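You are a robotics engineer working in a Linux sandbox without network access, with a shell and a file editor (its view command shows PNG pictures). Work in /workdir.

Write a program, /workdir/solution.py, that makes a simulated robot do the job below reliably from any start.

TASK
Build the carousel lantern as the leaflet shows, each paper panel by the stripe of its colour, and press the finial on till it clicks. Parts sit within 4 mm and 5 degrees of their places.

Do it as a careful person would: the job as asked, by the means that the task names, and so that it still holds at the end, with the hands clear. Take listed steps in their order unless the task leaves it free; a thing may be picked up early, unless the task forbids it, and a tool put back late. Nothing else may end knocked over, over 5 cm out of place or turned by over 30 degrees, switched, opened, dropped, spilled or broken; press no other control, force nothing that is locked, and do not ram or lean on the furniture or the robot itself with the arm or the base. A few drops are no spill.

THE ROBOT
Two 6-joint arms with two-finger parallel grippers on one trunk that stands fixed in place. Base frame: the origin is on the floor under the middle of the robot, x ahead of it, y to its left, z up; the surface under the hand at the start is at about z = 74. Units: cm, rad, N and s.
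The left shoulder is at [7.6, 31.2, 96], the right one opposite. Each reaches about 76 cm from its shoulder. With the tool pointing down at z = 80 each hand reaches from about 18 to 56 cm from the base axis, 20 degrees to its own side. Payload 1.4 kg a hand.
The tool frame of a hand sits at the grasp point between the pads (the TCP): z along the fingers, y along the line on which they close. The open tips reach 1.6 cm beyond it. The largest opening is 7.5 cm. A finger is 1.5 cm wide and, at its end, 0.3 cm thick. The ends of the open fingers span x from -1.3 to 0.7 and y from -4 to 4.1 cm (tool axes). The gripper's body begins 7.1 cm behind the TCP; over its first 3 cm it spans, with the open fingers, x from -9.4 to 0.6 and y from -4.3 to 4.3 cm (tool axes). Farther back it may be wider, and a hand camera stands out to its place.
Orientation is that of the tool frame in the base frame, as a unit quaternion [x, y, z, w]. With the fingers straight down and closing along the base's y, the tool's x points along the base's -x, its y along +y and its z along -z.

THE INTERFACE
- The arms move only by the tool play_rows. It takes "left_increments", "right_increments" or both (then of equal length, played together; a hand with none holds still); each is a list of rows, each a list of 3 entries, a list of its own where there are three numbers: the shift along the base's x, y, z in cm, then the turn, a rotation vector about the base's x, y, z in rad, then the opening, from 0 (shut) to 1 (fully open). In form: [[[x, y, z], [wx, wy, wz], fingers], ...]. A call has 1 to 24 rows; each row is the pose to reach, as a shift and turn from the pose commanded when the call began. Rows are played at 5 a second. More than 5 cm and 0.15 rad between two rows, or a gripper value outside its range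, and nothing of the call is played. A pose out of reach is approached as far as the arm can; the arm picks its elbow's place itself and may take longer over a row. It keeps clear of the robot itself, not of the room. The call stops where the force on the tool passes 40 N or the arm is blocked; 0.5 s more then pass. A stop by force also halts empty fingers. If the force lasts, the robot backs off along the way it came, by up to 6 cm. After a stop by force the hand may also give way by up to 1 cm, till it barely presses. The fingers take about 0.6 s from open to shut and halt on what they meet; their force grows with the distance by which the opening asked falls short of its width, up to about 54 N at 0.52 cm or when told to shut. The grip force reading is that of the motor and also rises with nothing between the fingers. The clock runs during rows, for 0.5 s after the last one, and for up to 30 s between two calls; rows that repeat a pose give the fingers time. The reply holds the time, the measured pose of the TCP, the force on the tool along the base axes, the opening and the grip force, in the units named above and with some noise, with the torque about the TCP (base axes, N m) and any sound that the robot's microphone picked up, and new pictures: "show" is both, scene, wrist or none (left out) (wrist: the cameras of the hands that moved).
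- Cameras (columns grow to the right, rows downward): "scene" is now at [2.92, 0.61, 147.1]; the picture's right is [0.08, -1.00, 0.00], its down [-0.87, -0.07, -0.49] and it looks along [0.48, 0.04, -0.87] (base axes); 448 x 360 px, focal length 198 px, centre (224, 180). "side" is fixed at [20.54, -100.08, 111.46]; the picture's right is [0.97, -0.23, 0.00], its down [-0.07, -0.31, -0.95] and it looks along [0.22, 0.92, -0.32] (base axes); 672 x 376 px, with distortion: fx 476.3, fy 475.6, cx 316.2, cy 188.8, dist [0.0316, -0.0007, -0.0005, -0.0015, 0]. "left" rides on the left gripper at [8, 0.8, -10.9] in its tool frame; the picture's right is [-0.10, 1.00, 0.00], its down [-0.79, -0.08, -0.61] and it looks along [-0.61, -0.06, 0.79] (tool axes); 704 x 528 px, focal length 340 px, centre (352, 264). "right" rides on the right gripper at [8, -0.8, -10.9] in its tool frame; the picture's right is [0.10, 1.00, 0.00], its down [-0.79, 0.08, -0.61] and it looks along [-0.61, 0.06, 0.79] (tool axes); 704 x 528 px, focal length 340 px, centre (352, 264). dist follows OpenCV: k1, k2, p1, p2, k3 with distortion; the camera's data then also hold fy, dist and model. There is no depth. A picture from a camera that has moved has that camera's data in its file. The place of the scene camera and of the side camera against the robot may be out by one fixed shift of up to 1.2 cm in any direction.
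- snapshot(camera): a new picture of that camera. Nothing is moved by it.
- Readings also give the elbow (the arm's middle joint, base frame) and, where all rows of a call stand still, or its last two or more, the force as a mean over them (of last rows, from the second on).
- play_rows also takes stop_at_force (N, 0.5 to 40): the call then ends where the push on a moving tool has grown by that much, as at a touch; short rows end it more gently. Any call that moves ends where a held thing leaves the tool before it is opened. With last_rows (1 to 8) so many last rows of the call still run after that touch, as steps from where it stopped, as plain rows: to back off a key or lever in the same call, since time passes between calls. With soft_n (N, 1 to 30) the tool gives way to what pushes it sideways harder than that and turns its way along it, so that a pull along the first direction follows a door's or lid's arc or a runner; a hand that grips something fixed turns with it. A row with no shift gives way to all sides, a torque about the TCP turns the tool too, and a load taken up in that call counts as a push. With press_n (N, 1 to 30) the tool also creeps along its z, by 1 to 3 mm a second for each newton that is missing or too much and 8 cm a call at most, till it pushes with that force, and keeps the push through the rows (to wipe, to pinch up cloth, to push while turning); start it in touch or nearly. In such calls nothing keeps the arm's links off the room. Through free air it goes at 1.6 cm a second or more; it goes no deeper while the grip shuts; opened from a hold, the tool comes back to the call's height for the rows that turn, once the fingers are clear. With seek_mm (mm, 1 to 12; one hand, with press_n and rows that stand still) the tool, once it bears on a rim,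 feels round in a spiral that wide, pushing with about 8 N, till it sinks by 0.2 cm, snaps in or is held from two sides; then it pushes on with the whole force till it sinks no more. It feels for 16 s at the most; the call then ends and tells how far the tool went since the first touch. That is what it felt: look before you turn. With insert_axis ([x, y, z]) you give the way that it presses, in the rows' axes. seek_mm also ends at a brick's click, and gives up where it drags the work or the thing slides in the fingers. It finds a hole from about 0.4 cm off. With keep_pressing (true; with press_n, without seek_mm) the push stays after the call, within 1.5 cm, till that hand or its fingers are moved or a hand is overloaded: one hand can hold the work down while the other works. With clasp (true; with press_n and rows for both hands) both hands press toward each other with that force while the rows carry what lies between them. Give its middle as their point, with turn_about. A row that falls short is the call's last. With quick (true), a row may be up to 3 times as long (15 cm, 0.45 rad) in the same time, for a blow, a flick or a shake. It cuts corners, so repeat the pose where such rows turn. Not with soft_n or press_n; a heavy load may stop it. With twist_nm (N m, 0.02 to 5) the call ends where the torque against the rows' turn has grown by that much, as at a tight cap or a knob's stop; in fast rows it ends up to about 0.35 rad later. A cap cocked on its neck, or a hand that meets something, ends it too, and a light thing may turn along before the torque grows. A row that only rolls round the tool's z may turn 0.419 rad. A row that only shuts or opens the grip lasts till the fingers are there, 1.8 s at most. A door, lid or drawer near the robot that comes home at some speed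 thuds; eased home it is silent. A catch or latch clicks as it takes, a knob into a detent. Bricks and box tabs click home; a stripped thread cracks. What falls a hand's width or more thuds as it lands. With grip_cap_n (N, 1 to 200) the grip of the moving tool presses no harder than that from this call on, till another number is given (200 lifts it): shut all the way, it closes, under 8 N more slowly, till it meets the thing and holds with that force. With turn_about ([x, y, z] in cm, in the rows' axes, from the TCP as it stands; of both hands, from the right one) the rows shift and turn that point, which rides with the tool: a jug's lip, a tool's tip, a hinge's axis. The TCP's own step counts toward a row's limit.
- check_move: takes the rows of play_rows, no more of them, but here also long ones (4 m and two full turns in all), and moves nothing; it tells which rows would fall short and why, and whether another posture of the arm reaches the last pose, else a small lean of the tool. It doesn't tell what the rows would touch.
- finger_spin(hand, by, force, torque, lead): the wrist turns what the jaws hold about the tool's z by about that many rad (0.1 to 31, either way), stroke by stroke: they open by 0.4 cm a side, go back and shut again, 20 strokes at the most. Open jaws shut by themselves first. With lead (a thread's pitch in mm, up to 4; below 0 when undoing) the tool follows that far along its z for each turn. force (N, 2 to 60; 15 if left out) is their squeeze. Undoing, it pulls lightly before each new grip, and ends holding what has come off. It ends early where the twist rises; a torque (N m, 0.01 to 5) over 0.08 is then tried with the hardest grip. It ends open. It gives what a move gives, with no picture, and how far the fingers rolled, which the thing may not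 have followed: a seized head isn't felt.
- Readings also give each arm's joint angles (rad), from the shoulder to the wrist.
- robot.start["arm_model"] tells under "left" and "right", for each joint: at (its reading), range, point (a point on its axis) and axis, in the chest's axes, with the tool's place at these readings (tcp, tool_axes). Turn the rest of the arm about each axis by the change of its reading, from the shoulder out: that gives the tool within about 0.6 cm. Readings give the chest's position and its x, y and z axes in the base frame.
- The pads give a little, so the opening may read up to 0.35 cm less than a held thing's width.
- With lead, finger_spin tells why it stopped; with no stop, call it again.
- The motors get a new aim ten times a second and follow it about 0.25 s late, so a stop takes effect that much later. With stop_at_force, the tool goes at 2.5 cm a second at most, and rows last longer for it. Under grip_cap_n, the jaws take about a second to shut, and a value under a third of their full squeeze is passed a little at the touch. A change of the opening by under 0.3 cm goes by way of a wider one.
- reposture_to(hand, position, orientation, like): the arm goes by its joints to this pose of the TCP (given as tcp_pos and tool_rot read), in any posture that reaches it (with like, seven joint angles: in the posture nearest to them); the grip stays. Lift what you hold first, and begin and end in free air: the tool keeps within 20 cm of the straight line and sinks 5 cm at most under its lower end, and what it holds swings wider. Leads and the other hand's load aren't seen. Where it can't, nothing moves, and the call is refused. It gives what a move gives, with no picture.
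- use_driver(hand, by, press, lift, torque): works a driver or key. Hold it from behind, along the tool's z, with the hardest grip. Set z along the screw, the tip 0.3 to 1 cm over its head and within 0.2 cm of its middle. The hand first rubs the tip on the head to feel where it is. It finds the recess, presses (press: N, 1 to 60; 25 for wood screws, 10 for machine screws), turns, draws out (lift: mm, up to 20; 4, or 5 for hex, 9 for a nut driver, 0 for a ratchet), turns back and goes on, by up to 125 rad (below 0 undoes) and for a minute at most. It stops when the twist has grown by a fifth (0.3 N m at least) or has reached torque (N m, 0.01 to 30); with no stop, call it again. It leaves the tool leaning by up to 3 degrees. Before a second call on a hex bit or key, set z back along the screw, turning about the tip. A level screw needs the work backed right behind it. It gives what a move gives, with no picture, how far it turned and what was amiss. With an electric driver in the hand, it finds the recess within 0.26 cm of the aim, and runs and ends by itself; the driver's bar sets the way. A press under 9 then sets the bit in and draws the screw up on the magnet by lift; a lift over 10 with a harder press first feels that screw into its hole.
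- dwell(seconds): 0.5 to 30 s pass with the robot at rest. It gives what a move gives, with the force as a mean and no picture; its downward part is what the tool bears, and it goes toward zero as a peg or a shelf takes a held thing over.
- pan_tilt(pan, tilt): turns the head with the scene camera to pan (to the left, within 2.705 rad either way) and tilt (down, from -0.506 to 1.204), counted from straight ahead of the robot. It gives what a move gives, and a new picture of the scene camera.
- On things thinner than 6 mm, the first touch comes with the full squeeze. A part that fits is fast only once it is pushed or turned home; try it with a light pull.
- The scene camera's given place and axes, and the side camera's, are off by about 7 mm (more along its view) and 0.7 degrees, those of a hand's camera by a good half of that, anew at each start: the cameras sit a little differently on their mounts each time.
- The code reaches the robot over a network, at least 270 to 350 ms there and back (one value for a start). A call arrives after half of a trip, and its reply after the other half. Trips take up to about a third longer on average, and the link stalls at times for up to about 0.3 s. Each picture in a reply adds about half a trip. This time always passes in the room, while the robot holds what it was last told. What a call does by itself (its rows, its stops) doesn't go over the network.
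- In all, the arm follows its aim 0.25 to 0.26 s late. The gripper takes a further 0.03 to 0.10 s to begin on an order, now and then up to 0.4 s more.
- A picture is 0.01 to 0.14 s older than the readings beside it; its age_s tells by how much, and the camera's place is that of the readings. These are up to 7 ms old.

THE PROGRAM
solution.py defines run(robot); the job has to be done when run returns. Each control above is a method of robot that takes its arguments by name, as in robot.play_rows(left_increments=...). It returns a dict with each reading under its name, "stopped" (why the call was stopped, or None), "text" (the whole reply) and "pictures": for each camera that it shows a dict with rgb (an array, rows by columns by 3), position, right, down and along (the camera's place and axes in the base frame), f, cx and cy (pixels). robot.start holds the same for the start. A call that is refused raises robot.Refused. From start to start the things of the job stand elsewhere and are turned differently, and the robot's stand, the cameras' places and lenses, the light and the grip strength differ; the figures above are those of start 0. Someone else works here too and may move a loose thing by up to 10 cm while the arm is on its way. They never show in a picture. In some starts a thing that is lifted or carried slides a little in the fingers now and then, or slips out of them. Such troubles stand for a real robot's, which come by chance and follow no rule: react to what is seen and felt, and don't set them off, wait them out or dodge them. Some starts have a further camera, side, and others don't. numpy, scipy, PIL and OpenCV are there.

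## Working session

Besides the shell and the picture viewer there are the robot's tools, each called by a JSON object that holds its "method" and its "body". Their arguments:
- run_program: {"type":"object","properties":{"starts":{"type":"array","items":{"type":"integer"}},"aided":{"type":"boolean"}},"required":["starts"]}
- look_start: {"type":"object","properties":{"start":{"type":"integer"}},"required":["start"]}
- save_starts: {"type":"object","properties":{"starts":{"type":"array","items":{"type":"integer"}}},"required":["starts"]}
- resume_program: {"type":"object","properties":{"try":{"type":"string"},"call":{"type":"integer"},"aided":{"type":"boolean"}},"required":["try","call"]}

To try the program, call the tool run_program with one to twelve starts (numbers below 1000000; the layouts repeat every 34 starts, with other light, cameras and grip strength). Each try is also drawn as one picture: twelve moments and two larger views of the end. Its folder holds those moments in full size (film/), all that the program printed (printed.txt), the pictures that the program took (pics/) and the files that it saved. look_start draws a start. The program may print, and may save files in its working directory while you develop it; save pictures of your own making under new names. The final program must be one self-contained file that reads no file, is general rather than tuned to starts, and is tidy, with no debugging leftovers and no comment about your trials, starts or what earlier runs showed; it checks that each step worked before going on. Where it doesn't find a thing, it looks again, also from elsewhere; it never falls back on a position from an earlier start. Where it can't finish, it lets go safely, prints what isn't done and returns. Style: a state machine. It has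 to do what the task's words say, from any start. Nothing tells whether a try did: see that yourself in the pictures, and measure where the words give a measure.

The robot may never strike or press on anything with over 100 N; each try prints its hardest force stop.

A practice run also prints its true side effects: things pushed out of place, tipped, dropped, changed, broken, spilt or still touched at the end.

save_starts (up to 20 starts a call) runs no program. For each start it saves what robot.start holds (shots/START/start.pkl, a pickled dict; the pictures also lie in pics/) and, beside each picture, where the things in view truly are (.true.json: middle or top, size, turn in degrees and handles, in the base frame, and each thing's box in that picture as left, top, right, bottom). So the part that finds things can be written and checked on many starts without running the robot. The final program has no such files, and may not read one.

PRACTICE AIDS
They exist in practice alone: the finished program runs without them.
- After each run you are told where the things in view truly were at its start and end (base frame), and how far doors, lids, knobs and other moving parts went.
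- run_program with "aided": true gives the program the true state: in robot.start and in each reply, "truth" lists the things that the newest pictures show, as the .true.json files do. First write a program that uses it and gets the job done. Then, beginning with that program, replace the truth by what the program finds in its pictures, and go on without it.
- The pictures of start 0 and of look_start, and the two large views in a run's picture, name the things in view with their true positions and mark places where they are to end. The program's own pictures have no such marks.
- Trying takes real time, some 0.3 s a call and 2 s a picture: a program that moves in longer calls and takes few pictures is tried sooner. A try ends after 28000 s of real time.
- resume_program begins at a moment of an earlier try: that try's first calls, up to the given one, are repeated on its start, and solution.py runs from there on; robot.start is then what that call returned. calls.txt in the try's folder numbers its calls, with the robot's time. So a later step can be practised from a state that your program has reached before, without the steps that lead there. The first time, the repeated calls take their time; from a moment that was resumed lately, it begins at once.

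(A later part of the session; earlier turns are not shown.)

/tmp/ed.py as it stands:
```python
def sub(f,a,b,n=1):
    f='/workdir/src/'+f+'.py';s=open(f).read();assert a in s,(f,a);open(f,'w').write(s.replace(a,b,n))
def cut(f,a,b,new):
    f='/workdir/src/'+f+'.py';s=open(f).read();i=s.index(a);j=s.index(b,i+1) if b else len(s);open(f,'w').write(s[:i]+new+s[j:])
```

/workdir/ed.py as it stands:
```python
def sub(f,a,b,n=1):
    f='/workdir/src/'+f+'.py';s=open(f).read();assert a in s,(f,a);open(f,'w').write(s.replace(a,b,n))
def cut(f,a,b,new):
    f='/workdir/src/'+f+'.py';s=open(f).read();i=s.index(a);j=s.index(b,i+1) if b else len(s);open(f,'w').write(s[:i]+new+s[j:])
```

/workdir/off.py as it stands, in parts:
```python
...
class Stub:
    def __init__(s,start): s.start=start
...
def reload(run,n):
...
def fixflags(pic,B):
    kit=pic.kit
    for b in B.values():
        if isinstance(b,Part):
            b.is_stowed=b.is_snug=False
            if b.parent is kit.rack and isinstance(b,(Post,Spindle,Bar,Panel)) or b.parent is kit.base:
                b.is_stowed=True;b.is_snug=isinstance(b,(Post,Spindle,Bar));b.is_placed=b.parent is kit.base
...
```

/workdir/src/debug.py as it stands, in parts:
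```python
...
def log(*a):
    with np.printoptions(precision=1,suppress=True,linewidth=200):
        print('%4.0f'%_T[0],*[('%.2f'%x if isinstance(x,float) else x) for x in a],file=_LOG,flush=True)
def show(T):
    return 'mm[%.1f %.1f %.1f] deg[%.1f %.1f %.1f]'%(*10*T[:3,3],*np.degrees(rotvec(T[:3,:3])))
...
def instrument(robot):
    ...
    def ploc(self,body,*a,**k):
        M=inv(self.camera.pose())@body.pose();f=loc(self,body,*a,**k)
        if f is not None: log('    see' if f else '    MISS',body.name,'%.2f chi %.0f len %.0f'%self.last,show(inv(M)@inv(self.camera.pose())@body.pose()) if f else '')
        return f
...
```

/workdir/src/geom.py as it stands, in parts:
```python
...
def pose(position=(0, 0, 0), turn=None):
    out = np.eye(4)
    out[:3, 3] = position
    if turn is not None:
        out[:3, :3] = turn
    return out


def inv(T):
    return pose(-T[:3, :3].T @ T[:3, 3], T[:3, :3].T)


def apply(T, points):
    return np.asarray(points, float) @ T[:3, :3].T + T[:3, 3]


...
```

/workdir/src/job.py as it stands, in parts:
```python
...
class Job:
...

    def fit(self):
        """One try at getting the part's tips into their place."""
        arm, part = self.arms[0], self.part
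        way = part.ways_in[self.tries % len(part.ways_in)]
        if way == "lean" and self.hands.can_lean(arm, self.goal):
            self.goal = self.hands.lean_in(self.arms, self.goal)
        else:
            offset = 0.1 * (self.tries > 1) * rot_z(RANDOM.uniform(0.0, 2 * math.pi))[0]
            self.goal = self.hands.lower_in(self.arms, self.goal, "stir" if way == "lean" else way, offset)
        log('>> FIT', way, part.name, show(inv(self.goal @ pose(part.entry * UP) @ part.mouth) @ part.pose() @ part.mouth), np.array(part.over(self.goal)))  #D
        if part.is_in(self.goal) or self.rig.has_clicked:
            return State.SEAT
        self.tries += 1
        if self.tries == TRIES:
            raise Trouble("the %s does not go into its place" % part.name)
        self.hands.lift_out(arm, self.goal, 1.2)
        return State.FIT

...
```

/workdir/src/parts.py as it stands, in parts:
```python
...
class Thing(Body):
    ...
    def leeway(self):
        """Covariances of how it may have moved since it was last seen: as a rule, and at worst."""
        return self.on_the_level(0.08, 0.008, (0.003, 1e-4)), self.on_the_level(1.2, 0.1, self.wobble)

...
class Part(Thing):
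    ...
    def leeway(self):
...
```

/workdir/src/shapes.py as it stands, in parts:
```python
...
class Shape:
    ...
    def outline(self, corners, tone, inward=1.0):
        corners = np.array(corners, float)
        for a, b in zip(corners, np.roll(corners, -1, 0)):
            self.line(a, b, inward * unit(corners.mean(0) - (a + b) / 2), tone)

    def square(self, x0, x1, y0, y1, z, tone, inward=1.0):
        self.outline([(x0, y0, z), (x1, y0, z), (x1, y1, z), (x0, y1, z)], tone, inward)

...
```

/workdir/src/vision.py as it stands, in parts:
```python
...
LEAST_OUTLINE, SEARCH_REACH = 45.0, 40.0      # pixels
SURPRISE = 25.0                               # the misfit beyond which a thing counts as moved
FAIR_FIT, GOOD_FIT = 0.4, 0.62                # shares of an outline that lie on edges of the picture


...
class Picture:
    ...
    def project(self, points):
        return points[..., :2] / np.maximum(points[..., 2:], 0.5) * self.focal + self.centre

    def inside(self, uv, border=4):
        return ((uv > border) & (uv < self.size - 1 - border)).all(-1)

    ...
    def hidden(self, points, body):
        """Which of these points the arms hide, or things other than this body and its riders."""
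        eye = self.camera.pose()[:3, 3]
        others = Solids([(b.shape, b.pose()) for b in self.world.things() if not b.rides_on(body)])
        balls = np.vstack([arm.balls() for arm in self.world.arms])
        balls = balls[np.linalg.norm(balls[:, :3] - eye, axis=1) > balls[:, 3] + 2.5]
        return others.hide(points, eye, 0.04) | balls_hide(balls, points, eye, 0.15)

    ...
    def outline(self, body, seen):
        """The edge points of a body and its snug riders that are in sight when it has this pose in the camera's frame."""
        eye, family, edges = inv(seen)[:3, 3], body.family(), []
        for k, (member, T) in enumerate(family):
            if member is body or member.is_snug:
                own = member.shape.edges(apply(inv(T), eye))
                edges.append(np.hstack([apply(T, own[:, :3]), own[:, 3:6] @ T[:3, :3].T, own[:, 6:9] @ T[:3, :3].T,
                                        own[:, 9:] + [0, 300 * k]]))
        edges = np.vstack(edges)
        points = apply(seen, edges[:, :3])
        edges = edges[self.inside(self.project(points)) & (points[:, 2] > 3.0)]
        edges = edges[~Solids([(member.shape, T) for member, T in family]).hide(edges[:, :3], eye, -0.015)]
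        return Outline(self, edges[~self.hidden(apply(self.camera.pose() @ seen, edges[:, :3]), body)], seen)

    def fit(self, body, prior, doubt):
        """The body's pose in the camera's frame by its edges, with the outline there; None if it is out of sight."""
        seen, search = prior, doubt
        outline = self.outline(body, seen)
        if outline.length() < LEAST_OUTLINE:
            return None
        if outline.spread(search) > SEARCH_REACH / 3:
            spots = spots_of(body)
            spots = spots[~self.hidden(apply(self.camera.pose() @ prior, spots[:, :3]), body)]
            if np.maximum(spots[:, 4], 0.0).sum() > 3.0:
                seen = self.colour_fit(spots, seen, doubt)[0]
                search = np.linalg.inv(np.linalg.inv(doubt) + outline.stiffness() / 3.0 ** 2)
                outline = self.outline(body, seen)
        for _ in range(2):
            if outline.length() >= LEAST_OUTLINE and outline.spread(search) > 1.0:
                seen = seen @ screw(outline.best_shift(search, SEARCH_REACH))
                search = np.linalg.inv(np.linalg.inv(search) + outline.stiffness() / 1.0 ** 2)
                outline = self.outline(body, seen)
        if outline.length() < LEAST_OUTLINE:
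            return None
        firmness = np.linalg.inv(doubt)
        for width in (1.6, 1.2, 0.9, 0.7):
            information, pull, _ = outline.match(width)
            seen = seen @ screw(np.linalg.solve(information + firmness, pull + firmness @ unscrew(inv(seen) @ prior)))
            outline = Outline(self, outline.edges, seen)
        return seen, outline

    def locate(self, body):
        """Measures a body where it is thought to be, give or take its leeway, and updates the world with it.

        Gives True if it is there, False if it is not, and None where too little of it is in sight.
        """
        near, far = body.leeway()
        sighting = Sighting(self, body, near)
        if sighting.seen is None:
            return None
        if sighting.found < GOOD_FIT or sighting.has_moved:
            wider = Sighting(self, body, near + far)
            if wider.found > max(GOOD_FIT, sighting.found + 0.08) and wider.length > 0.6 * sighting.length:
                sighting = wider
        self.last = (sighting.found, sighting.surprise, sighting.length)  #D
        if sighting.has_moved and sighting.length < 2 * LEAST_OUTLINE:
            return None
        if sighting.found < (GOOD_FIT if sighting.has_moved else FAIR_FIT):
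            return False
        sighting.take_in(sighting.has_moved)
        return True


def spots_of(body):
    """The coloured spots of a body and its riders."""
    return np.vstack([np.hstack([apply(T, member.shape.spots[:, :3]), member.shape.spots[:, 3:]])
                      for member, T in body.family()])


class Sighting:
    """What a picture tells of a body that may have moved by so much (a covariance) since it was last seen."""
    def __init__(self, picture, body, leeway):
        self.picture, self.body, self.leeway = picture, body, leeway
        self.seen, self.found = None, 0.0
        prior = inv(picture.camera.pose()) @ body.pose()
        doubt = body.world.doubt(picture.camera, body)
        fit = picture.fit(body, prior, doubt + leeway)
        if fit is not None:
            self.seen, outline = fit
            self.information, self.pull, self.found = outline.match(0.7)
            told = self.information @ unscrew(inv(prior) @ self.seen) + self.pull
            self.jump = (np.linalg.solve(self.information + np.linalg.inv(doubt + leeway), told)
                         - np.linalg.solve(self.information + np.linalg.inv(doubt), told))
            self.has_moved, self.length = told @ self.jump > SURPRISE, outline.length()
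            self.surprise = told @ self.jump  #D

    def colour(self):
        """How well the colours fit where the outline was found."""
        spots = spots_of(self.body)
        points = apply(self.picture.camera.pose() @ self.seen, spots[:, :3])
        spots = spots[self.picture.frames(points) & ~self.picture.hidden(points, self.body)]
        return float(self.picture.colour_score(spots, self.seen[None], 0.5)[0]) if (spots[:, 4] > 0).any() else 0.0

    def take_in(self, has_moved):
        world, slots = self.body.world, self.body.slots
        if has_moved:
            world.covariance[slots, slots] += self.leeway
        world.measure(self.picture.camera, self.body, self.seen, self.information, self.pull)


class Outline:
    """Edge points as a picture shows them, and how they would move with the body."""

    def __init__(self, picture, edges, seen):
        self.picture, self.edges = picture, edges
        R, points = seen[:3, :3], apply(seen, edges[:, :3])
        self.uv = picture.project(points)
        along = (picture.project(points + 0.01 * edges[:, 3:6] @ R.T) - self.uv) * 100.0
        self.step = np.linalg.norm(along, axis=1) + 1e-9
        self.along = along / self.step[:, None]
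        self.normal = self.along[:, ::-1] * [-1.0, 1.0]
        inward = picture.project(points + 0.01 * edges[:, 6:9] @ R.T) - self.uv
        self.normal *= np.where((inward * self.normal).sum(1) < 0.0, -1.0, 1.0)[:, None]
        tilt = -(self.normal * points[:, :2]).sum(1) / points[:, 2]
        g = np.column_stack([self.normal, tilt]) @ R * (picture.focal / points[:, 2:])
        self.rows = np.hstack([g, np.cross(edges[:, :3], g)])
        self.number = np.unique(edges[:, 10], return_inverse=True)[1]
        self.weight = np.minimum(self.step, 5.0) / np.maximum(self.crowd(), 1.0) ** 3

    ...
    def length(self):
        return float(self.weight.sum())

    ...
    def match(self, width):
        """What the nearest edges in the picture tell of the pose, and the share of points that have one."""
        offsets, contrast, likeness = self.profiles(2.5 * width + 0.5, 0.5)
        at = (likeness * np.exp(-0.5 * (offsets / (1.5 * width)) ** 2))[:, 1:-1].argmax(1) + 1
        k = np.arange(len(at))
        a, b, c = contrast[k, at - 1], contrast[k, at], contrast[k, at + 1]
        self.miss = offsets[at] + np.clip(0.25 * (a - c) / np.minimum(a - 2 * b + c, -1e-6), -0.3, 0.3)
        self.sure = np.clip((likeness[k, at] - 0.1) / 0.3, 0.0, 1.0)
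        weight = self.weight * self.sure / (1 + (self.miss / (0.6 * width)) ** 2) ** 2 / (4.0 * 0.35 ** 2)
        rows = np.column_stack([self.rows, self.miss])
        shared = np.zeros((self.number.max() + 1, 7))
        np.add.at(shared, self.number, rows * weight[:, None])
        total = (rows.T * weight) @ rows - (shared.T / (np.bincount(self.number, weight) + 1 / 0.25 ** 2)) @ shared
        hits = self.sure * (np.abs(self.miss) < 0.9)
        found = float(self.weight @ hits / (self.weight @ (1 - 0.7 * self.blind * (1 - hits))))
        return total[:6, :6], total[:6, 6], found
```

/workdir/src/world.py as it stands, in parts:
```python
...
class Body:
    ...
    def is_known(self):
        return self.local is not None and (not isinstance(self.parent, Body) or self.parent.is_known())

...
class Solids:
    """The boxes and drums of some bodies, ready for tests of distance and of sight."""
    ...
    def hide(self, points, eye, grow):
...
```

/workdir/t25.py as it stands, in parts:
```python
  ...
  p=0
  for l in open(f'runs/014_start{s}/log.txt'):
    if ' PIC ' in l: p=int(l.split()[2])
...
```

```bash
cd /workdir; cat > /tmp/e1.py <<'EOF'
exec(open('/workdir/ed.py').read())
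sub('vision','''FAIR_FIT, GOOD_FIT = 0.4, 0.62                # shares of an outline that lie on edges of the picture
''','''FAIR_FIT, GOOD_FIT, FINE_FIT = 0.4, 0.62, 0.72      # shares of an outline that lie on edges of the picture
NEAREST = 6.5                                 # nearer edges are not used
''')
cut('vision','        points = apply(seen, edges[:, :3])\n        edges = edges[self.inside','    def fit(self','''        edges = edges[~Solids([(member.shape, T) for member, T in family]).hide(edges[:, :3], eye, -0.015)]
        points, whole = apply(seen, edges[:, :3]), np.linalg.norm(edges[:, 3:6], axis=1).sum()
        edges = edges[self.inside(self.project(points)) & (np.linalg.norm(points, axis=1) > NEAREST) & (points[:, 2] > 3.0)]
        edges = edges[~self.hidden(apply(self.camera.pose() @ seen, edges[:, :3]), body)]
        return Outline(self, edges, seen, np.linalg.norm(edges[:, 3:6], axis=1).sum() / max(whole, 1e-6))

''')
sub('vision','outline = Outline(self, outline.edges, seen)','outline = Outline(self, outline.edges, seen, outline.share)')
cut('vision','        near, far = body.leeway()','def spots_of','''        near, far = body.leeway()
        sighting = Sighting(self, body, near)
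        if sighting.seen is None:
            return None
        if sighting.is_telling and (sighting.found < GOOD_FIT or sighting.has_moved):
            wider = Sighting(self, body, near + far)
            if wider.is_telling and wider.found > FINE_FIT and wider.matched > 1.1 * sighting.matched:
                sighting = wider
        self.last = (sighting.found, sighting.surprise, sighting.matched / max(sighting.found, 0.01), sighting.share, sighting.far)  #D
        if sighting.found < (GOOD_FIT if sighting.has_moved else FAIR_FIT):
            return False if sighting.is_telling else None
        if sighting.has_moved and not sighting.is_telling:
            return None
        sighting.take_in(sighting.has_moved)
        return True


''')
sub('vision','        self.seen, self.found = None, 0.0\n','        self.seen, self.found, self.is_telling = None, 0.0, False\n')
cut('vision','            self.jump = (np','    def colour(self)','''            step = np.linalg.solve(self.information + np.linalg.inv(doubt + leeway), told)
            surprise = told @ (step - np.linalg.solve(self.information + np.linalg.inv(doubt), told))
            self.has_moved, self.matched = surprise > SURPRISE, self.found * outline.length()
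            self.is_telling = outline.length() > 2 * LEAST_OUTLINE and outline.share > 0.3
            self.surprise, self.share, self.far = surprise, outline.share, math.sqrt(step @ np.linalg.solve(doubt + leeway, step))  #D

''')
sub('vision','''    def __init__(self, picture, edges, seen):
        self.picture, self.edges = picture, edges
''','''    def __init__(self, picture, edges, seen, share):
        self.picture, self.edges, self.share = picture, edges, share      # share: how much of the body is in sight
''')
sub('vision','''        self.rows = np.hstack([g, np.cross(edges[:, :3], g)])
''','''        self.rows = np.hstack([g, np.cross(edges[:, :3], g)])
        self.flaw = np.square(0.012 * picture.focal / points[:, 2])      # the shape's own error, in square pixels
''')
sub('vision','** 2) ** 2 / (4.0 * 0.35 ** 2)','** 2) ** 2 / (4.0 * (0.35 ** 2 + self.flaw))')
sub('vision','''        total = (rows.T * weight) @ rows - (shared.T / (np.bincount(self.number, weight) + 1 / 0.25 ** 2)) @ shared
''','''        common = 0.25 ** 2 + np.bincount(self.number, self.flaw) / np.bincount(self.number)
        total = (rows.T * weight) @ rows - (shared.T / (np.bincount(self.number, weight) + 1 / common)) @ shared
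''')
sub('debug',"'%.2f chi %.0f len %.0f'%self.last","'%.2f chi %.0f len %.0f sh %.2f far %.1f'%self.last")
EOF
python /tmp/e1.py
cat > t26.py <<'EOF'
exec(open('off.py').read())
import re
for s in map(int,sys.argv[1:]):
  L=open(f'runs/014_start{s}/log.txt').read().split('\n');groups=[]
  for l in L:
    if ' PIC ' in l: groups.append([int(l.split()[2]),l.split()[3],[]])
    m=re.match(r'\s*\d+\s+(see|MISS) (.*) (\d\.\d\d) chi (-?\d+) len (\d+) ?(.*)',l)
    if m: groups[-1][2].append(m.groups())
  for n,cam,g in groups:
    if cam=='scene' or not any(int(x[3])>25 and x[0]=='see' for x in g): continue
    pic,B=reload(f'014_{s}',n);fixflags(pic,B)
    for x in g:
        b=B[x[1]]
        if not b.is_known(): continue
        M=inv(pic.camera.pose())@b.pose();pic.last=None;f=pic.locate(b)
        if int(x[3])>25 and x[0]=='see':
            held=b.parent.hand if isinstance(b.parent,Arm) else '-'
            print(s,n,cam[0],held[0],x[1][:9],'OLD',x[2],x[3],x[4],x[5].replace('mm','').replace('deg',''),'NEW',f,pic.last and '%.2f %.0f %.0f sh%.2f far%.1f'%pic.last,show(inv(M)@inv(pic.camera.pose())@b.pose()).replace('mm','').replace('deg','') if f else '',flush=True)
EOF
export OMP_NUM_THREADS=1 OPENBLAS_NUM_THREADS=1
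(python t26.py 0 1 2 3 4 5 > /tmp/a.txt 2>&1 &  python t26.py 7 10 12 14 18 23 > /tmp/b.txt 2>&1; wait); cat /tmp/a.txt /tmp/b.txt | wc -l;  cat /tmp/a.txt /tmp/b.txt | cut -c1-190 | head -120
```

```text
905
0 5 r - tray OLD 0.93 1159 212 [-0.4 -8.5 -0.1] [0.0 -0.0 -0.1] NEW None 0.54 62 206 sh0.16 far2.7 
0 27 l l tea light OLD 0.86 37 279 [-0.1 0.5 0.0] [2.2 -0.3 -0.3] NEW True 0.81 15 284 sh0.74 far1.0 [0.0 0.1 0.0] [0.3 -0.1 -1.4]
0 35 l l tea light OLD 0.65 104 189 [0.1 0.5 -0.0] [-0.8 0.2 0.3] NEW True 0.72 3 288 sh0.75 far0.6 [-0.0 -0.0 -0.0] [0.0 0.0 -0.4]
0 37 l l tea light OLD 0.73 48 276 [-0.1 -0.4 -0.0] [0.6 -0.7 -0.2] NEW True 0.71 39 277 sh0.72 far1.5 [-0.2 -0.0 0.2] [0.7 -0.5 -0.1]
0 47 l l tea light OLD 0.77 61 273 [0.2 -1.4 -0.9] [-1.2 0.3 -0.6] NEW True 0.75 1 277 sh0.72 far0.5 [0.0 -0.0 -0.0] [-0.0 -0.0 0.0]
0 49 l l tea light OLD 0.72 40 179 [-0.1 -0.6 -0.1] [0.6 0.1 0.0] NEW True 0.77 106341 196 sh0.71 far8.5 [3.6 0.2 44.7] [19.6 -2.1 -0.1]
0 51 l l tea light OLD 0.71 36 279 [0.0 -1.0 -0.8] [-0.9 0.1 -0.0] NEW True 0.73 19 270 sh0.70 far0.7 [0.0 0.1 -0.0] [0.0 -0.2 -0.7]
0 53 l l tea light OLD 0.77 29 280 [-0.2 -0.3 0.0] [0.2 -0.6 -0.0] NEW True 0.78 21 273 sh0.71 far1.4 [-0.1 0.0 0.1] [0.1 -0.4 -0.3]
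0 55 l l tea light OLD 0.80 61 229 [-0.0 1.0 0.6] [1.6 0.3 -0.0] NEW True 0.79 38 274 sh0.71 far0.9 [-0.1 0.6 0.5] [1.4 0.2 -0.1]
0 57 l l tea light OLD 0.77 48 277 [-0.1 -1.0 -0.6] [-1.4 -0.2 0.3] NEW True 0.72 30 286 sh0.75 far0.8 [-0.1 -0.7 -0.5] [-1.2 -0.1 0.6]
0 61 l l tea light OLD 0.83 110024 193 [5.3 7.2 41.9] [21.6 -2.8 -0.0] NEW True 0.79 0 277 sh0.72 far0.4 [0.0 -0.0 -0.0] [-0.0 -0.0 -0.0]
0 63 l l tea light OLD 0.76 229 190 [-0.0 0.2 -1.1] [0.9 0.2 -0.1] NEW True 0.75 199 196 sh0.69 far1.4 [-0.1 -0.4 -1.3] [0.2 0.2 -0.0]
0 65 l l tea light OLD 0.76 536 196 [0.3 0.7 1.6] [-2.8 0.3 0.1] NEW True 0.67 77 195 sh0.68 far1.9 [0.1 0.2 1.0] [-2.3 0.4 0.2]
0 69 l l tea light OLD 0.77 376 200 [-0.1 -0.3 -1.1] [-0.7 0.1 0.1] NEW True 0.79 210 194 sh0.69 far1.0 [0.0 0.2 -1.0] [-0.8 0.1 0.1]
1 6 r - rack OLD 0.88 29 1765 [-0.7 0.9 0.1] [0.0 -0.1 0.1] NEW True 0.88 24 1766 sh0.64 far2.0 [-0.8 0.1 0.5] [0.1 -0.0 0.1]
1 17 l r tea light OLD 0.87 37 131 [0.7 0.7 -1.0] [1.4 -1.5 -1.2] NEW True 0.88 34 131 sh0.71 far1.3 [0.7 0.7 -1.0] [1.3 -1.5 -0.1]
1 56 l l spindle OLD 0.64 128 234 [-0.7 -0.1 1.6] [0.0 2.1 -0.0] NEW True 0.62 10 235 sh0.37 far1.3 [-0.0 -0.0 0.0] [-0.0 0.0 0.0]
1 90 l l post 1 OLD 0.68 30 390 [0.1 0.1 -0.5] [0.0 -0.0 -0.3] NEW True 0.74 1 128 sh0.60 far0.4 [0.1 0.0 -0.0] [0.0 -0.0 -0.0]
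1 101 r - base OLD 0.68 1399 140 [19.5 7.5 0.1] [0.0 -0.1 0.0] NEW True 0.59 0 237 sh0.06 far0.2 [0.0 0.0 0.0] [0.0 -0.0 0.0]
1 102 r - base OLD 0.71 51 111 [9.6 3.8 0.4] [0.0 -0.1 -0.0] NEW True 0.44 1 176 sh0.04 far2.7 [-0.8 -12.1 -0.7] [0.0 0.5 0.6]
1 105 r - base OLD 0.77 75 106 [-2.8 -1.1 -0.2] [-0.0 0.1 -0.4] NEW None 0.08 45 184 sh0.04 far2.9 
1 106 l - base OLD 0.87 479 850 [-21.9 -31.2 0.1] [-0.0 0.2 0.4] NEW True 0.85 474 851 sh0.38 far3.3 [-21.9 -31.3 0.0] [-0.0 0.1 0.5]
1 118 r - base OLD 0.83 1843 148 [16.7 22.7 0.2] [0.0 -0.1 1.7] NEW True 0.45 1 232 sh0.05 far0.7 [-0.7 -0.0 -0.2] [-0.0 0.1 0.1]
1 121 l - base OLD 0.74 406 745 [-16.3 -21.3 0.1] [0.0 0.0 -1.4] NEW True 0.55 4 867 sh0.33 far5.5 [-2.4 -15.9 -6.0] [0.4 0.7 0.1]
1 134 l r post 1 OLD 0.98 45 463 [0.4 0.8 -1.7] [0.1 -0.2 0.1] NEW True 0.98 40 464 sh0.73 far1.8 [0.4 0.8 -1.7] [0.1 -0.2 0.1]
1 136 l - post 1 OLD 0.99 26 586 [0.9 0.6 -1.9] [0.3 0.0 0.1] NEW True 0.95 0 584 sh0.92 far0.7 [-0.0 0.4 -0.1] [0.3 0.0 0.0]
1 179 l l post 4 OLD 0.85 38 303 [1.7 -0.0 -0.5] [-0.1 -1.6 0.1] NEW True 0.90 27 244 sh0.52 far0.9 [1.5 -0.0 -0.4] [-0.1 -1.5 0.2]
1 195 r - green pan OLD 0.80 329 207 [-2.2 0.6 -0.6] [-0.3 -0.2 2.9] NEW True 0.75 39 277 sh0.59 far2.0 [1.4 -0.3 0.8] [-0.1 -0.0 -0.4]
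1 202 r r green pan OLD 0.88 1372 219 [-2.8 -3.3 -0.7] [-0.2 -0.0 2.7] NEW True 0.78 17 235 sh0.46 far0.6 [0.0 -0.2 0.1] [-0.0 0.0 0.0]
1 203 l r green pan OLD 0.89 133 1012 [1.9 2.2 0.0] [0.2 0.3 -1.8] NEW True 0.96 223 1007 sh0.75 far1.8 [2.5 2.1 -0.1] [0.1 0.4 -2.5]
1 204 r r green pan OLD 0.77 39 230 [1.2 -2.7 -0.1] [-1.2 -0.2 -0.8] NEW True 0.78 32 229 sh0.45 far2.3 [1.1 -2.7 -0.1] [-1.2 -0.2 -0.8]
1 211 l - base OLD 0.85 40 1331 [-0.2 0.3 0.2] [0.0 -0.0 -0.4] NEW None 0.85 26 1321 sh0.30 far1.6 
1 213 l - base OLD 0.75 153 1228 [-1.8 0.2 0.2] [0.0 -0.0 -0.2] NEW None 0.73 137 1231 sh0.26 far3.1 
1 218 r - base OLD 0.84 26 2192 [1.7 -0.6 -0.5] [-0.0 -0.1 0.2] NEW True 0.83 23 2167 sh0.60 far1.5 [1.7 -0.5 -0.4] [-0.0 -0.1 0.1]
1 232 l l red panel OLD 0.65 28 269 [0.3 1.5 -0.0] [-0.2 -0.1 0.2] NEW True 0.70 0 79 sh0.30 far0.2 [0.0 -0.0 -0.0] [-0.0 -0.0 -0.0]
1 238 l l red panel OLD 0.71 607 261 [0.0 0.5 -0.1] [0.3 -0.2 -0.3] NEW True 0.70 1 81 sh0.30 far0.4 [0.0 -0.0 -0.0] [0.0 -0.0 -0.0]
1 252 l - blue pane OLD 0.82 607 476 [-0.7 -1.4 1.4] [0.4 1.4 -0.0] NEW True 0.84 292 299 sh0.46 far2.3 [0.8 -0.1 1.0] [-0.0 0.7 -0.2]
1 253 l l blue pane OLD 0.68 41 271 [-3.7 8.5 -9.9] [3.7 0.0 -2.2] NEW True 0.86 0 252 sh0.35 far1.0 [-0.5 -0.2 -0.1] [-0.1 -0.4 -0.2]
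1 261 r - top frame OLD 0.94 26 2309 [-0.5 -0.3 0.5] [-0.2 0.1 -0.0] NEW True 0.94 21 2280 sh0.70 far1.2 [-0.3 -0.4 0.2] [-0.2 0.1 -0.0]
1 277 l - base OLD 0.85 39 595 [-1.2 0.2 -0.1] [0.0 0.0 0.3] NEW None 0.85 31 597 sh0.21 far1.6 
1 277 l r top frame OLD 0.86 42 1582 [-0.2 0.2 0.5] [-0.3 -0.3 0.3] NEW True 0.87 36 1599 sh0.90 far1.2 [-0.1 0.3 0.4] [-0.3 -0.3 0.3]
1 297 r - top frame OLD 0.93 32 2261 [0.6 -0.4 0.0] [0.0 -0.0 -0.1] NEW True 0.92 23 2259 sh0.78 far0.8 [0.4 -0.3 0.2] [0.0 -0.1 -0.1]
2 7 r - tray OLD 0.76 47 312 [-1.0 -1.2 0.1] [-0.0 0.0 -0.2] NEW None 0.88 87 309 sh0.16 far2.6 
2 25 r l tea light OLD 0.90 31 127 [0.0 0.1 -0.2] [2.4 -0.3 -0.1] NEW True 0.87 12 130 sh0.72 far1.1 [0.0 -0.0 -0.0] [0.1 0.0 0.0]
2 26 l l tea light OLD 0.81 26 275 [0.0 0.0 0.1] [-2.5 0.3 -0.0] NEW True 0.76 11 272 sh0.68 far1.3 [-0.1 0.1 0.1] [-0.9 0.2 0.1]
2 41 l l tea light OLD 0.84 147 265 [1.0 -1.6 -1.6] [-2.4 -2.0 0.1] NEW True 0.78 0 263 sh0.67 far0.1 [0.0 -0.0 -0.0] [-0.1 -0.0 -0.0]
2 43 l l tea light OLD 0.85 35 271 [0.7 -1.8 -2.0] [0.1 0.2 -0.0] NEW True 0.71 15 267 sh0.68 far1.0 [-0.1 -0.1 -0.1] [0.0 0.2 -0.0]
2 53 l l tea light OLD 0.65 134 266 [0.3 -0.9 0.4] [-1.8 -0.8 -0.2] NEW True 0.64 81 264 sh0.66 far1.0 [0.3 -0.8 0.5] [-1.7 -0.8 -0.0]
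2 55 l l tea light OLD 0.62 54 184 [-0.4 0.3 -0.7] [1.3 0.9 0.1] NEW True 0.61 21 172 sh0.42 far0.6 [-0.1 -0.0 -0.2] [0.1 0.3 0.5]
2 112 l l post 1 OLD 0.66 48 356 [0.2 -0.0 0.4] [-0.0 -0.1 -0.1] NEW False 0.58 158 137 sh0.42 far2.8 
2 141 r l post 2 OLD 0.98 96 456 [-3.7 0.0 2.7] [0.0 2.5 -0.2] NEW True 0.97 90 442 sh0.52 far2.4 [-3.7 -0.0 2.5] [0.0 2.4 -0.2]
2 142 l l post 2 OLD 0.93 39 235 [2.5 0.1 -1.2] [0.1 -1.9 -0.1] NEW True 0.90 22 240 sh0.51 far1.2 [0.3 0.3 0.5] [0.3 -0.1 -0.2]
2 143 r l post 2 OLD 0.97 31 462 [-2.6 0.1 1.9] [0.1 1.8 -0.2] NEW True 0.95 31 462 sh0.50 far1.8 [-2.7 0.1 1.8] [0.0 1.8 -0.2]
2 144 l l post 2 OLD 0.94 33 240 [2.4 -0.1 -1.6] [-0.0 -2.0 -0.1] NEW True 0.92 14 236 sh0.52 far1.2 [0.2 0.1 0.3] [0.2 -0.1 -0.2]
2 146 l l post 2 OLD 0.88 61 218 [1.6 -0.1 0.3] [-0.0 -0.7 -0.1] NEW True 0.97 8 219 sh0.45 far0.7 [0.0 0.0 -0.2] [0.0 -0.0 -0.1]
2 147 r l post 2 OLD 0.99 72 463 [-1.9 -0.0 -1.2] [-0.0 1.0 -0.1] NEW True 0.99 62 465 sh0.46 far1.3 [-1.9 -0.0 -1.2] [-0.0 1.0 -0.1]
2 160 r l post 3 OLD 0.83 27 402 [0.3 1.1 0.6] [0.3 -0.1 0.1] NEW True 0.81 23 406 sh0.66 far0.8 [-0.2 0.9 0.5] [0.1 0.0 -0.2]
2 179 r l post 4 OLD 0.86 123 439 [-3.5 0.2 1.4] [0.0 2.2 0.1] NEW True 0.86 113 440 sh0.49 far1.7 [-3.5 0.1 1.4] [0.0 2.3 0.1]
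2 180 l l post 4 OLD 0.93 86 250 [2.6 -0.0 -0.5] [-0.0 -2.4 -0.1] NEW True 0.91 73 307 sh0.59 far0.4 [2.5 0.0 -0.5] [-0.1 -3.1 -0.2]
2 181 r l post 4 OLD 0.85 39 439 [-2.6 0.3 2.2] [0.2 2.4 0.0] NEW True 0.86 40 435 sh0.47 far2.1 [-2.7 0.3 2.1] [0.1 2.4 0.0]
2 184 l l post 4 OLD 0.92 44 245 [2.2 -0.2 -1.4] [-0.2 -2.1 -0.0] NEW True 0.85 21 245 sh0.52 far1.4 [0.1 -0.0 0.1] [0.0 -0.1 -0.1]
2 185 r l post 4 OLD 0.82 42 446 [-2.1 0.1 1.0] [0.1 2.4 0.1] NEW True 0.83 53 450 sh0.48 far1.2 [-2.2 0.1 0.6] [0.1 2.3 0.1]
2 209 l l green pan OLD 0.64 80 564 [-0.0 -0.9 -0.7] [0.0 -0.0 0.0] NEW True 0.63 37 577 sh0.46 far0.8 [-0.2 -0.2 0.5] [-0.3 0.0 -0.1]
2 213 l l green pan OLD 0.63 59 423 [-0.1 -2.4 0.9] [-0.8 0.1 -0.2] NEW None 0.61 27 431 sh0.30 far1.0 
2 214 r - base OLD 0.74 60 1203 [0.8 0.3 0.1] [-0.0 0.0 0.4] NEW None 0.74 43 1202 sh0.29 far1.5 
2 215 l l green pan OLD 0.65 35 207 [1.2 -3.3 -0.3] [-1.4 -0.4 -0.5] NEW True 0.70 1 215 sh0.12 far0.5 [0.0 -0.0 0.0] [0.0 0.0 -0.0]
2 216 r - base OLD 0.83 28 1074 [-0.8 -0.2 -0.1] [0.0 -0.0 -0.3] NEW True 0.83 21 1040 sh0.28 far1.2 [-0.3 -0.2 0.0] [-0.0 0.0 -0.1]
2 221 l - red panel OLD 0.75 87 326 [0.7 -3.2 0.1] [-0.5 -0.4 0.1] NEW False 0.60 34 458 sh0.77 far2.6 
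2 224 l l red panel OLD 0.76 42 226 [0.7 3.8 1.9] [1.7 -0.0 -0.0] NEW True 0.81 21 224 sh0.55 far1.3 [0.3 1.2 0.2] [0.6 -0.1 -0.0]
2 232 l r red panel OLD 0.97 35 923 [0.5 -4.0 1.2] [0.4 -0.1 0.1] NEW True 0.97 31 922 sh0.73 far3.4 [0.5 -4.0 1.2] [0.4 -0.1 0.0]
2 244 l - base OLD 0.86 67 1549 [0.6 -0.1 0.0] [0.0 -0.0 0.6] NEW True 0.85 54 1544 sh0.33 far1.8 [0.6 -0.1 -0.0] [0.0 -0.0 0.6]
2 246 l - base OLD 0.92 56 1530 [-0.3 -0.1 -0.2] [-0.0 -0.0 -0.7] NEW True 0.92 44 1531 sh0.33 far1.7 [-0.2 -0.1 -0.2] [-0.0 -0.0 -0.7]
2 250 l r red panel OLD 0.96 32 957 [0.5 -1.7 -0.7] [0.1 -0.1 0.0] NEW True 0.96 30 952 sh0.79 far1.9 [0.4 -1.7 -0.8] [0.1 -0.1 0.1]
2 263 l - blue pane OLD 0.71 91 387 [-1.4 0.1 0.7] [0.0 0.2 0.5] NEW False 0.57 57 274 sh0.49 far1.9 
2 274 l l blue pane OLD 0.87 51 341 [0.5 -0.0 0.1] [0.1 -0.0 -0.4] NEW True 0.77 0 130 sh0.33 far0.3 [0.0 0.0 -0.0] [-0.0 0.0 0.0]
2 276 l l blue pane OLD 0.89 58 314 [0.1 -0.6 0.2] [-0.3 -0.0 -0.1] NEW True 0.82 16 152 sh0.32 far0.6 [0.0 -0.1 0.1] [-0.0 0.0 -0.1]
2 287 r l blue pane OLD 0.93 29 318 [-0.5 -1.0 -0.5] [-0.1 0.2 0.4] NEW True 0.93 27 330 sh0.42 far1.4 [-0.4 -1.1 -0.5] [-0.1 0.2 0.3]
2 299 l l yellow pa OLD 0.72 84 541 [-0.5 -0.8 1.3] [-0.6 0.1 -0.2] NEW True 0.70 51 529 sh0.49 far1.5 [-0.7 -1.5 0.9] [-0.9 0.2 -0.2]
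2 302 r l yellow pa OLD 0.71 27 918 [0.0 -0.8 -0.8] [-0.2 -0.1 -0.1] NEW True 0.70 26 917 sh0.92 far0.9 [0.1 -0.9 -0.7] [-0.2 -0.1 -0.1]
2 334 r r top frame OLD 0.95 935 2156 [0.1 -0.1 0.5] [-0.3 -1.0 -0.1] NEW True 0.95 631 2156 sh0.71 far1.0 [0.1 -0.1 0.5] [-0.3 -1.0 -0.1]
2 359 r - top frame OLD 0.95 33 2266 [-0.8 -0.1 0.2] [0.0 0.1 -0.1] NEW True 0.96 55 2285 sh0.75 far1.3 [-0.9 -0.1 0.3] [0.1 0.2 -0.1]
2 361 r - top frame OLD 0.92 29 2251 [-0.7 -0.1 -0.0] [0.0 0.2 0.1] NEW True 0.92 29 2243 sh0.74 far1.2 [-0.8 -0.2 -0.3] [-0.0 0.2 0.0]
2 362 l - top frame OLD 0.97 40 1308 [1.2 -0.2 0.3] [-0.1 -0.3 0.0] NEW True 0.97 30 1313 sh0.52 far1.6 [1.1 -0.1 0.3] [-0.0 -0.3 0.0]
2 365 r - top frame OLD 0.93 41 2376 [0.8 0.2 -0.7] [0.1 -0.0 0.2] NEW True 0.93 28 2367 sh0.75 far1.4 [0.8 0.3 -0.7] [0.0 -0.1 0.2]
2 367 r - top frame OLD 0.95 40 2284 [-0.1 -0.4 -0.1] [0.2 0.5 0.4] NEW True 0.94 29 2291 sh0.75 far1.3 [-0.1 -0.3 -0.1] [0.2 0.5 0.3]
2 368 l - top frame OLD 0.95 43 1216 [1.3 1.0 0.6] [-0.3 -0.5 0.1] NEW True 0.94 42 1223 sh0.48 far2.4 [1.3 1.0 0.6] [-0.3 -0.5 0.1]
2 370 l - top frame OLD 0.94 27 1298 [-0.1 -0.5 0.4] [0.0 -0.2 -0.1] NEW True 0.95 24 1275 sh0.51 far0.9 [-0.1 -0.3 0.4] [0.0 -0.1 -0.1]
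2 372 r - blue pane OLD 0.96 43 234 [-1.1 1.2 0.7] [0.1 1.0 0.9] NEW True 0.90 17 250 sh0.21 far2.2 [-0.9 0.8 0.0] [-0.0 0.5 0.2]
3 5 r - tray OLD 0.94 74 154 [-0.0 -2.3 0.1] [-0.0 0.0 -0.0] NEW None 0.93 68 137 sh0.22 far2.8 
3 14 l - tray OLD 0.99 34 465 [1.1 -0.8 0.0] [-0.0 0.0 0.2] NEW True 0.99 25 465 sh0.23 far1.7 [0.0 -0.2 0.5] [-0.1 0.0 0.0]
3 37 l l tea light OLD 0.74 27 258 [1.1 -0.1 -0.7] [0.2 -0.7 -0.2] NEW True 0.74 19 255 sh0.71 far1.0 [0.2 -0.1 -0.2] [0.3 -0.1 0.2]
3 41 l l tea light OLD 0.75 75 254 [0.7 0.0 -0.2] [-0.5 1.0 -0.4] NEW True 0.72 6 253 sh0.70 far1.1 [0.0 -0.0 0.0] [0.1 0.1 -0.2]
3 45 l l tea light OLD 0.63 54 148 [-0.1 -0.1 -0.3] [-0.0 -0.6 -0.0] NEW True 0.63 39 150 sh0.40 far0.6 [0.0 -0.1 -0.3] [0.0 -0.6 -0.0]
3 92 l l post 1 OLD 0.89 78 763 [-0.2 -1.8 -0.3] [-1.0 0.1 0.1] NEW True 0.88 59 772 sh0.79 far0.6 [-0.2 -1.8 -0.3] [-1.0 0.1 0.1]
3 110 r l post 2 OLD 0.92 72 255 [-3.7 0.3 2.5] [0.1 2.7 -0.0] NEW True 0.91 71 255 sh0.42 far2.5 [-3.7 0.3 2.3] [0.1 2.7 -0.0]
3 111 l l post 2 OLD 0.91 27 246 [2.5 -0.2 -1.2] [-0.1 -2.1 -0.1] NEW True 0.94 13 221 sh0.48 far1.1 [0.3 -0.1 0.4] [0.1 -0.2 -0.2]
3 126 l l post 3 OLD 0.85 175 398 [-0.1 -2.0 -1.6] [-1.4 0.1 0.0] NEW True 0.81 104 398 sh0.65 far1.7 [-0.1 -1.9 -1.3] [-1.7 0.1 0.0]
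3 130 l l post 3 OLD 0.73 295 375 [-0.1 -1.8 -2.1] [-1.0 0.1 0.1] NEW True 0.84 2 373 sh0.60 far0.4 [-0.0 0.0 -0.0] [0.0 0.0 -0.0]
3 131 r l post 3 OLD 0.92 95 195 [0.4 2.0 2.0] [1.6 -0.1 0.1] NEW True 0.91 91 195 sh0.61 far2.2 [0.4 2.0 2.0] [1.7 -0.1 0.1]
3 146 r l post 4 OLD 0.88 39 316 [-1.0 0.3 0.9] [0.1 0.7 -0.0] NEW True 0.89 40 356 sh0.57 far1.1 [-1.0 0.3 1.0] [0.1 0.7 -0.0]
3 147 l l post 4 OLD 0.91 28 472 [1.0 -0.2 -0.9] [-0.1 -0.6 -0.1] NEW True 0.89 22 485 sh0.77 far0.9 [0.4 -0.2 -0.6] [-0.1 -0.3 -0.2]
3 148 r l post 4 OLD 0.93 42 375 [-0.8 0.3 1.2] [0.1 0.7 0.1] NEW True 0.91 18 303 sh0.51 far0.5 [-0.6 -0.0 0.1] [0.0 0.4 -0.2]
3 149 l l post 4 OLD 0.79 41 470 [0.8 -0.3 -1.1] [-0.1 -0.7 -0.1] NEW True 0.76 32 485 sh0.77 far1.3 [0.8 -0.3 -1.1] [-0.1 -0.8 -0.1]
3 150 r l post 4 OLD 0.88 37 340 [-0.9 0.3 1.1] [0.1 0.7 0.1] NEW True 0.92 30 410 sh0.60 far1.2 [-0.7 0.3 1.1] [0.1 0.6 0.1]
3 182 l - base OLD 0.83 52 1632 [0.5 0.8 -0.3] [0.2 0.2 -0.2] NEW True 0.81 30 1575 sh0.37 far2.1 [0.5 0.6 -0.4] [0.2 0.2 -0.2]
3 183 r - base OLD 0.90 29 1429 [-1.2 0.5 -0.1] [-0.0 -0.0 0.3] NEW True 0.91 26 1433 sh0.34 far1.7 [-1.2 0.5 -0.1] [-0.0 0.0 0.3]
3 187 r - green pan OLD 0.94 27 370 [0.5 0.3 -1.5] [-0.3 0.4 -0.1] NEW True 0.94 25 367 sh0.49 far2.1 [0.5 0.3 -1.5] [-0.3 0.4 -0.1]
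3 206 r - base OLD 0.94 55 1986 [0.3 -0.1 0.1] [0.0 0.0 0.3] NEW True 0.93 38 1986 sh0.58 far1.4 [0.3 -0.1 0.1] [0.0 0.0 0.2]
3 208 r l red panel OLD 0.99 62 724 [0.3 -0.6 -0.5] [0.1 0.0 -0.2] NEW True 0.99 50 716 sh0.68 far1.3 [0.3 -0.6 -0.5] [0.1 0.0 -0.2]
3 209 l l red panel OLD 0.68 73 405 [-1.3 -1.9 1.1] [-0.7 0.4 0.1] NEW True 0.69 29 363 sh0.32 far1.0 [-0.6 -2.4 0.4] [-1.1 0.2 -0.1]
3 210 r l red panel OLD 0.96 44 632 [0.7 3.0 -1.6] [0.9 -0.2 -0.1] NEW True 0.97 45 632 sh0.56 far2.1 [0.6 4.1 -1.4] [1.2 0.0 -0.3]
3 214 r - base OLD 0.95 52 1981 [-0.2 0.1 -0.0] [-0.0 -0.0 -0.2] NEW True 0.94 45 1983 sh0.68 far0.7 [-0.3 0.1 -0.0] [-0.0 -0.0 -0.3]
3 223 r l blue pane OLD 0.98 36 831 [0.1 3.2 -1.0] [1.1 0.0 0.2] NEW True 0.98 29 825 sh0.91 far1.2 [0.1 3.3 -0.9] [1.1 0.0 0.1]
3 234 l l blue pane OLD 0.67 108 564 [1.2 21.0 4.1] [7.1 -0.9 1.5] NEW True 0.65 2 588 sh0.43 far0.3 [-0.0 -0.0 0.0] [-0.0 0.0 0.0]
3 235 r l blue pane OLD 0.90 35 499 [-2.0 -21.8 -1.6] [-7.0 0.9 -1.1] NEW True 0.91 34 499 sh0.66 far5.4 [-1.9 -21.8 -1.5] [-7.0 0.9 -1.1]
3 241 r - blue pane OLD 0.80 26 329 [0.5 0.2 -1.9] [-0.1 0.4 -0.3] NEW True 0.80 24 329 sh0.52 far2.3 [0.1 0.5 -2.0] [-0.1 0.1 -0.0]
3 244 l - yellow pa OLD 0.67 50 508 [0.7 -1.1 0.4] [-0.3 -0.5 -0.2] NEW True 0.64 10 439 sh0.66 far0.9 [0.1 -0.3 0.1] [0.0 -0.1 -0.1]
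3 251 l l yellow pa OLD 0.70 192 459 [0.8 1.4 -0.7] [0.2 -0.1 0.1] NEW True 0.62 44 452 sh0.52 far1.0 [0.7 0.7 -0.4] [0.3 -0.2 0.2]
3 253 l l yellow pa OLD 0.66 2100 429 [-0.3 -4.9 1.5] [-2.4 0.0 0.3] NEW True 0.62 474 380 sh0.50 far1.2 [-0.1 -5.9 1.3] [-2.7 0.0 0.0]
3 255 l l yellow pa OLD 0.66 453 408 [0.4 -1.2 0.8] [-0.9 -0.2 0.1] NEW False 0.61 158 376 sh0.50 far0.7 
```

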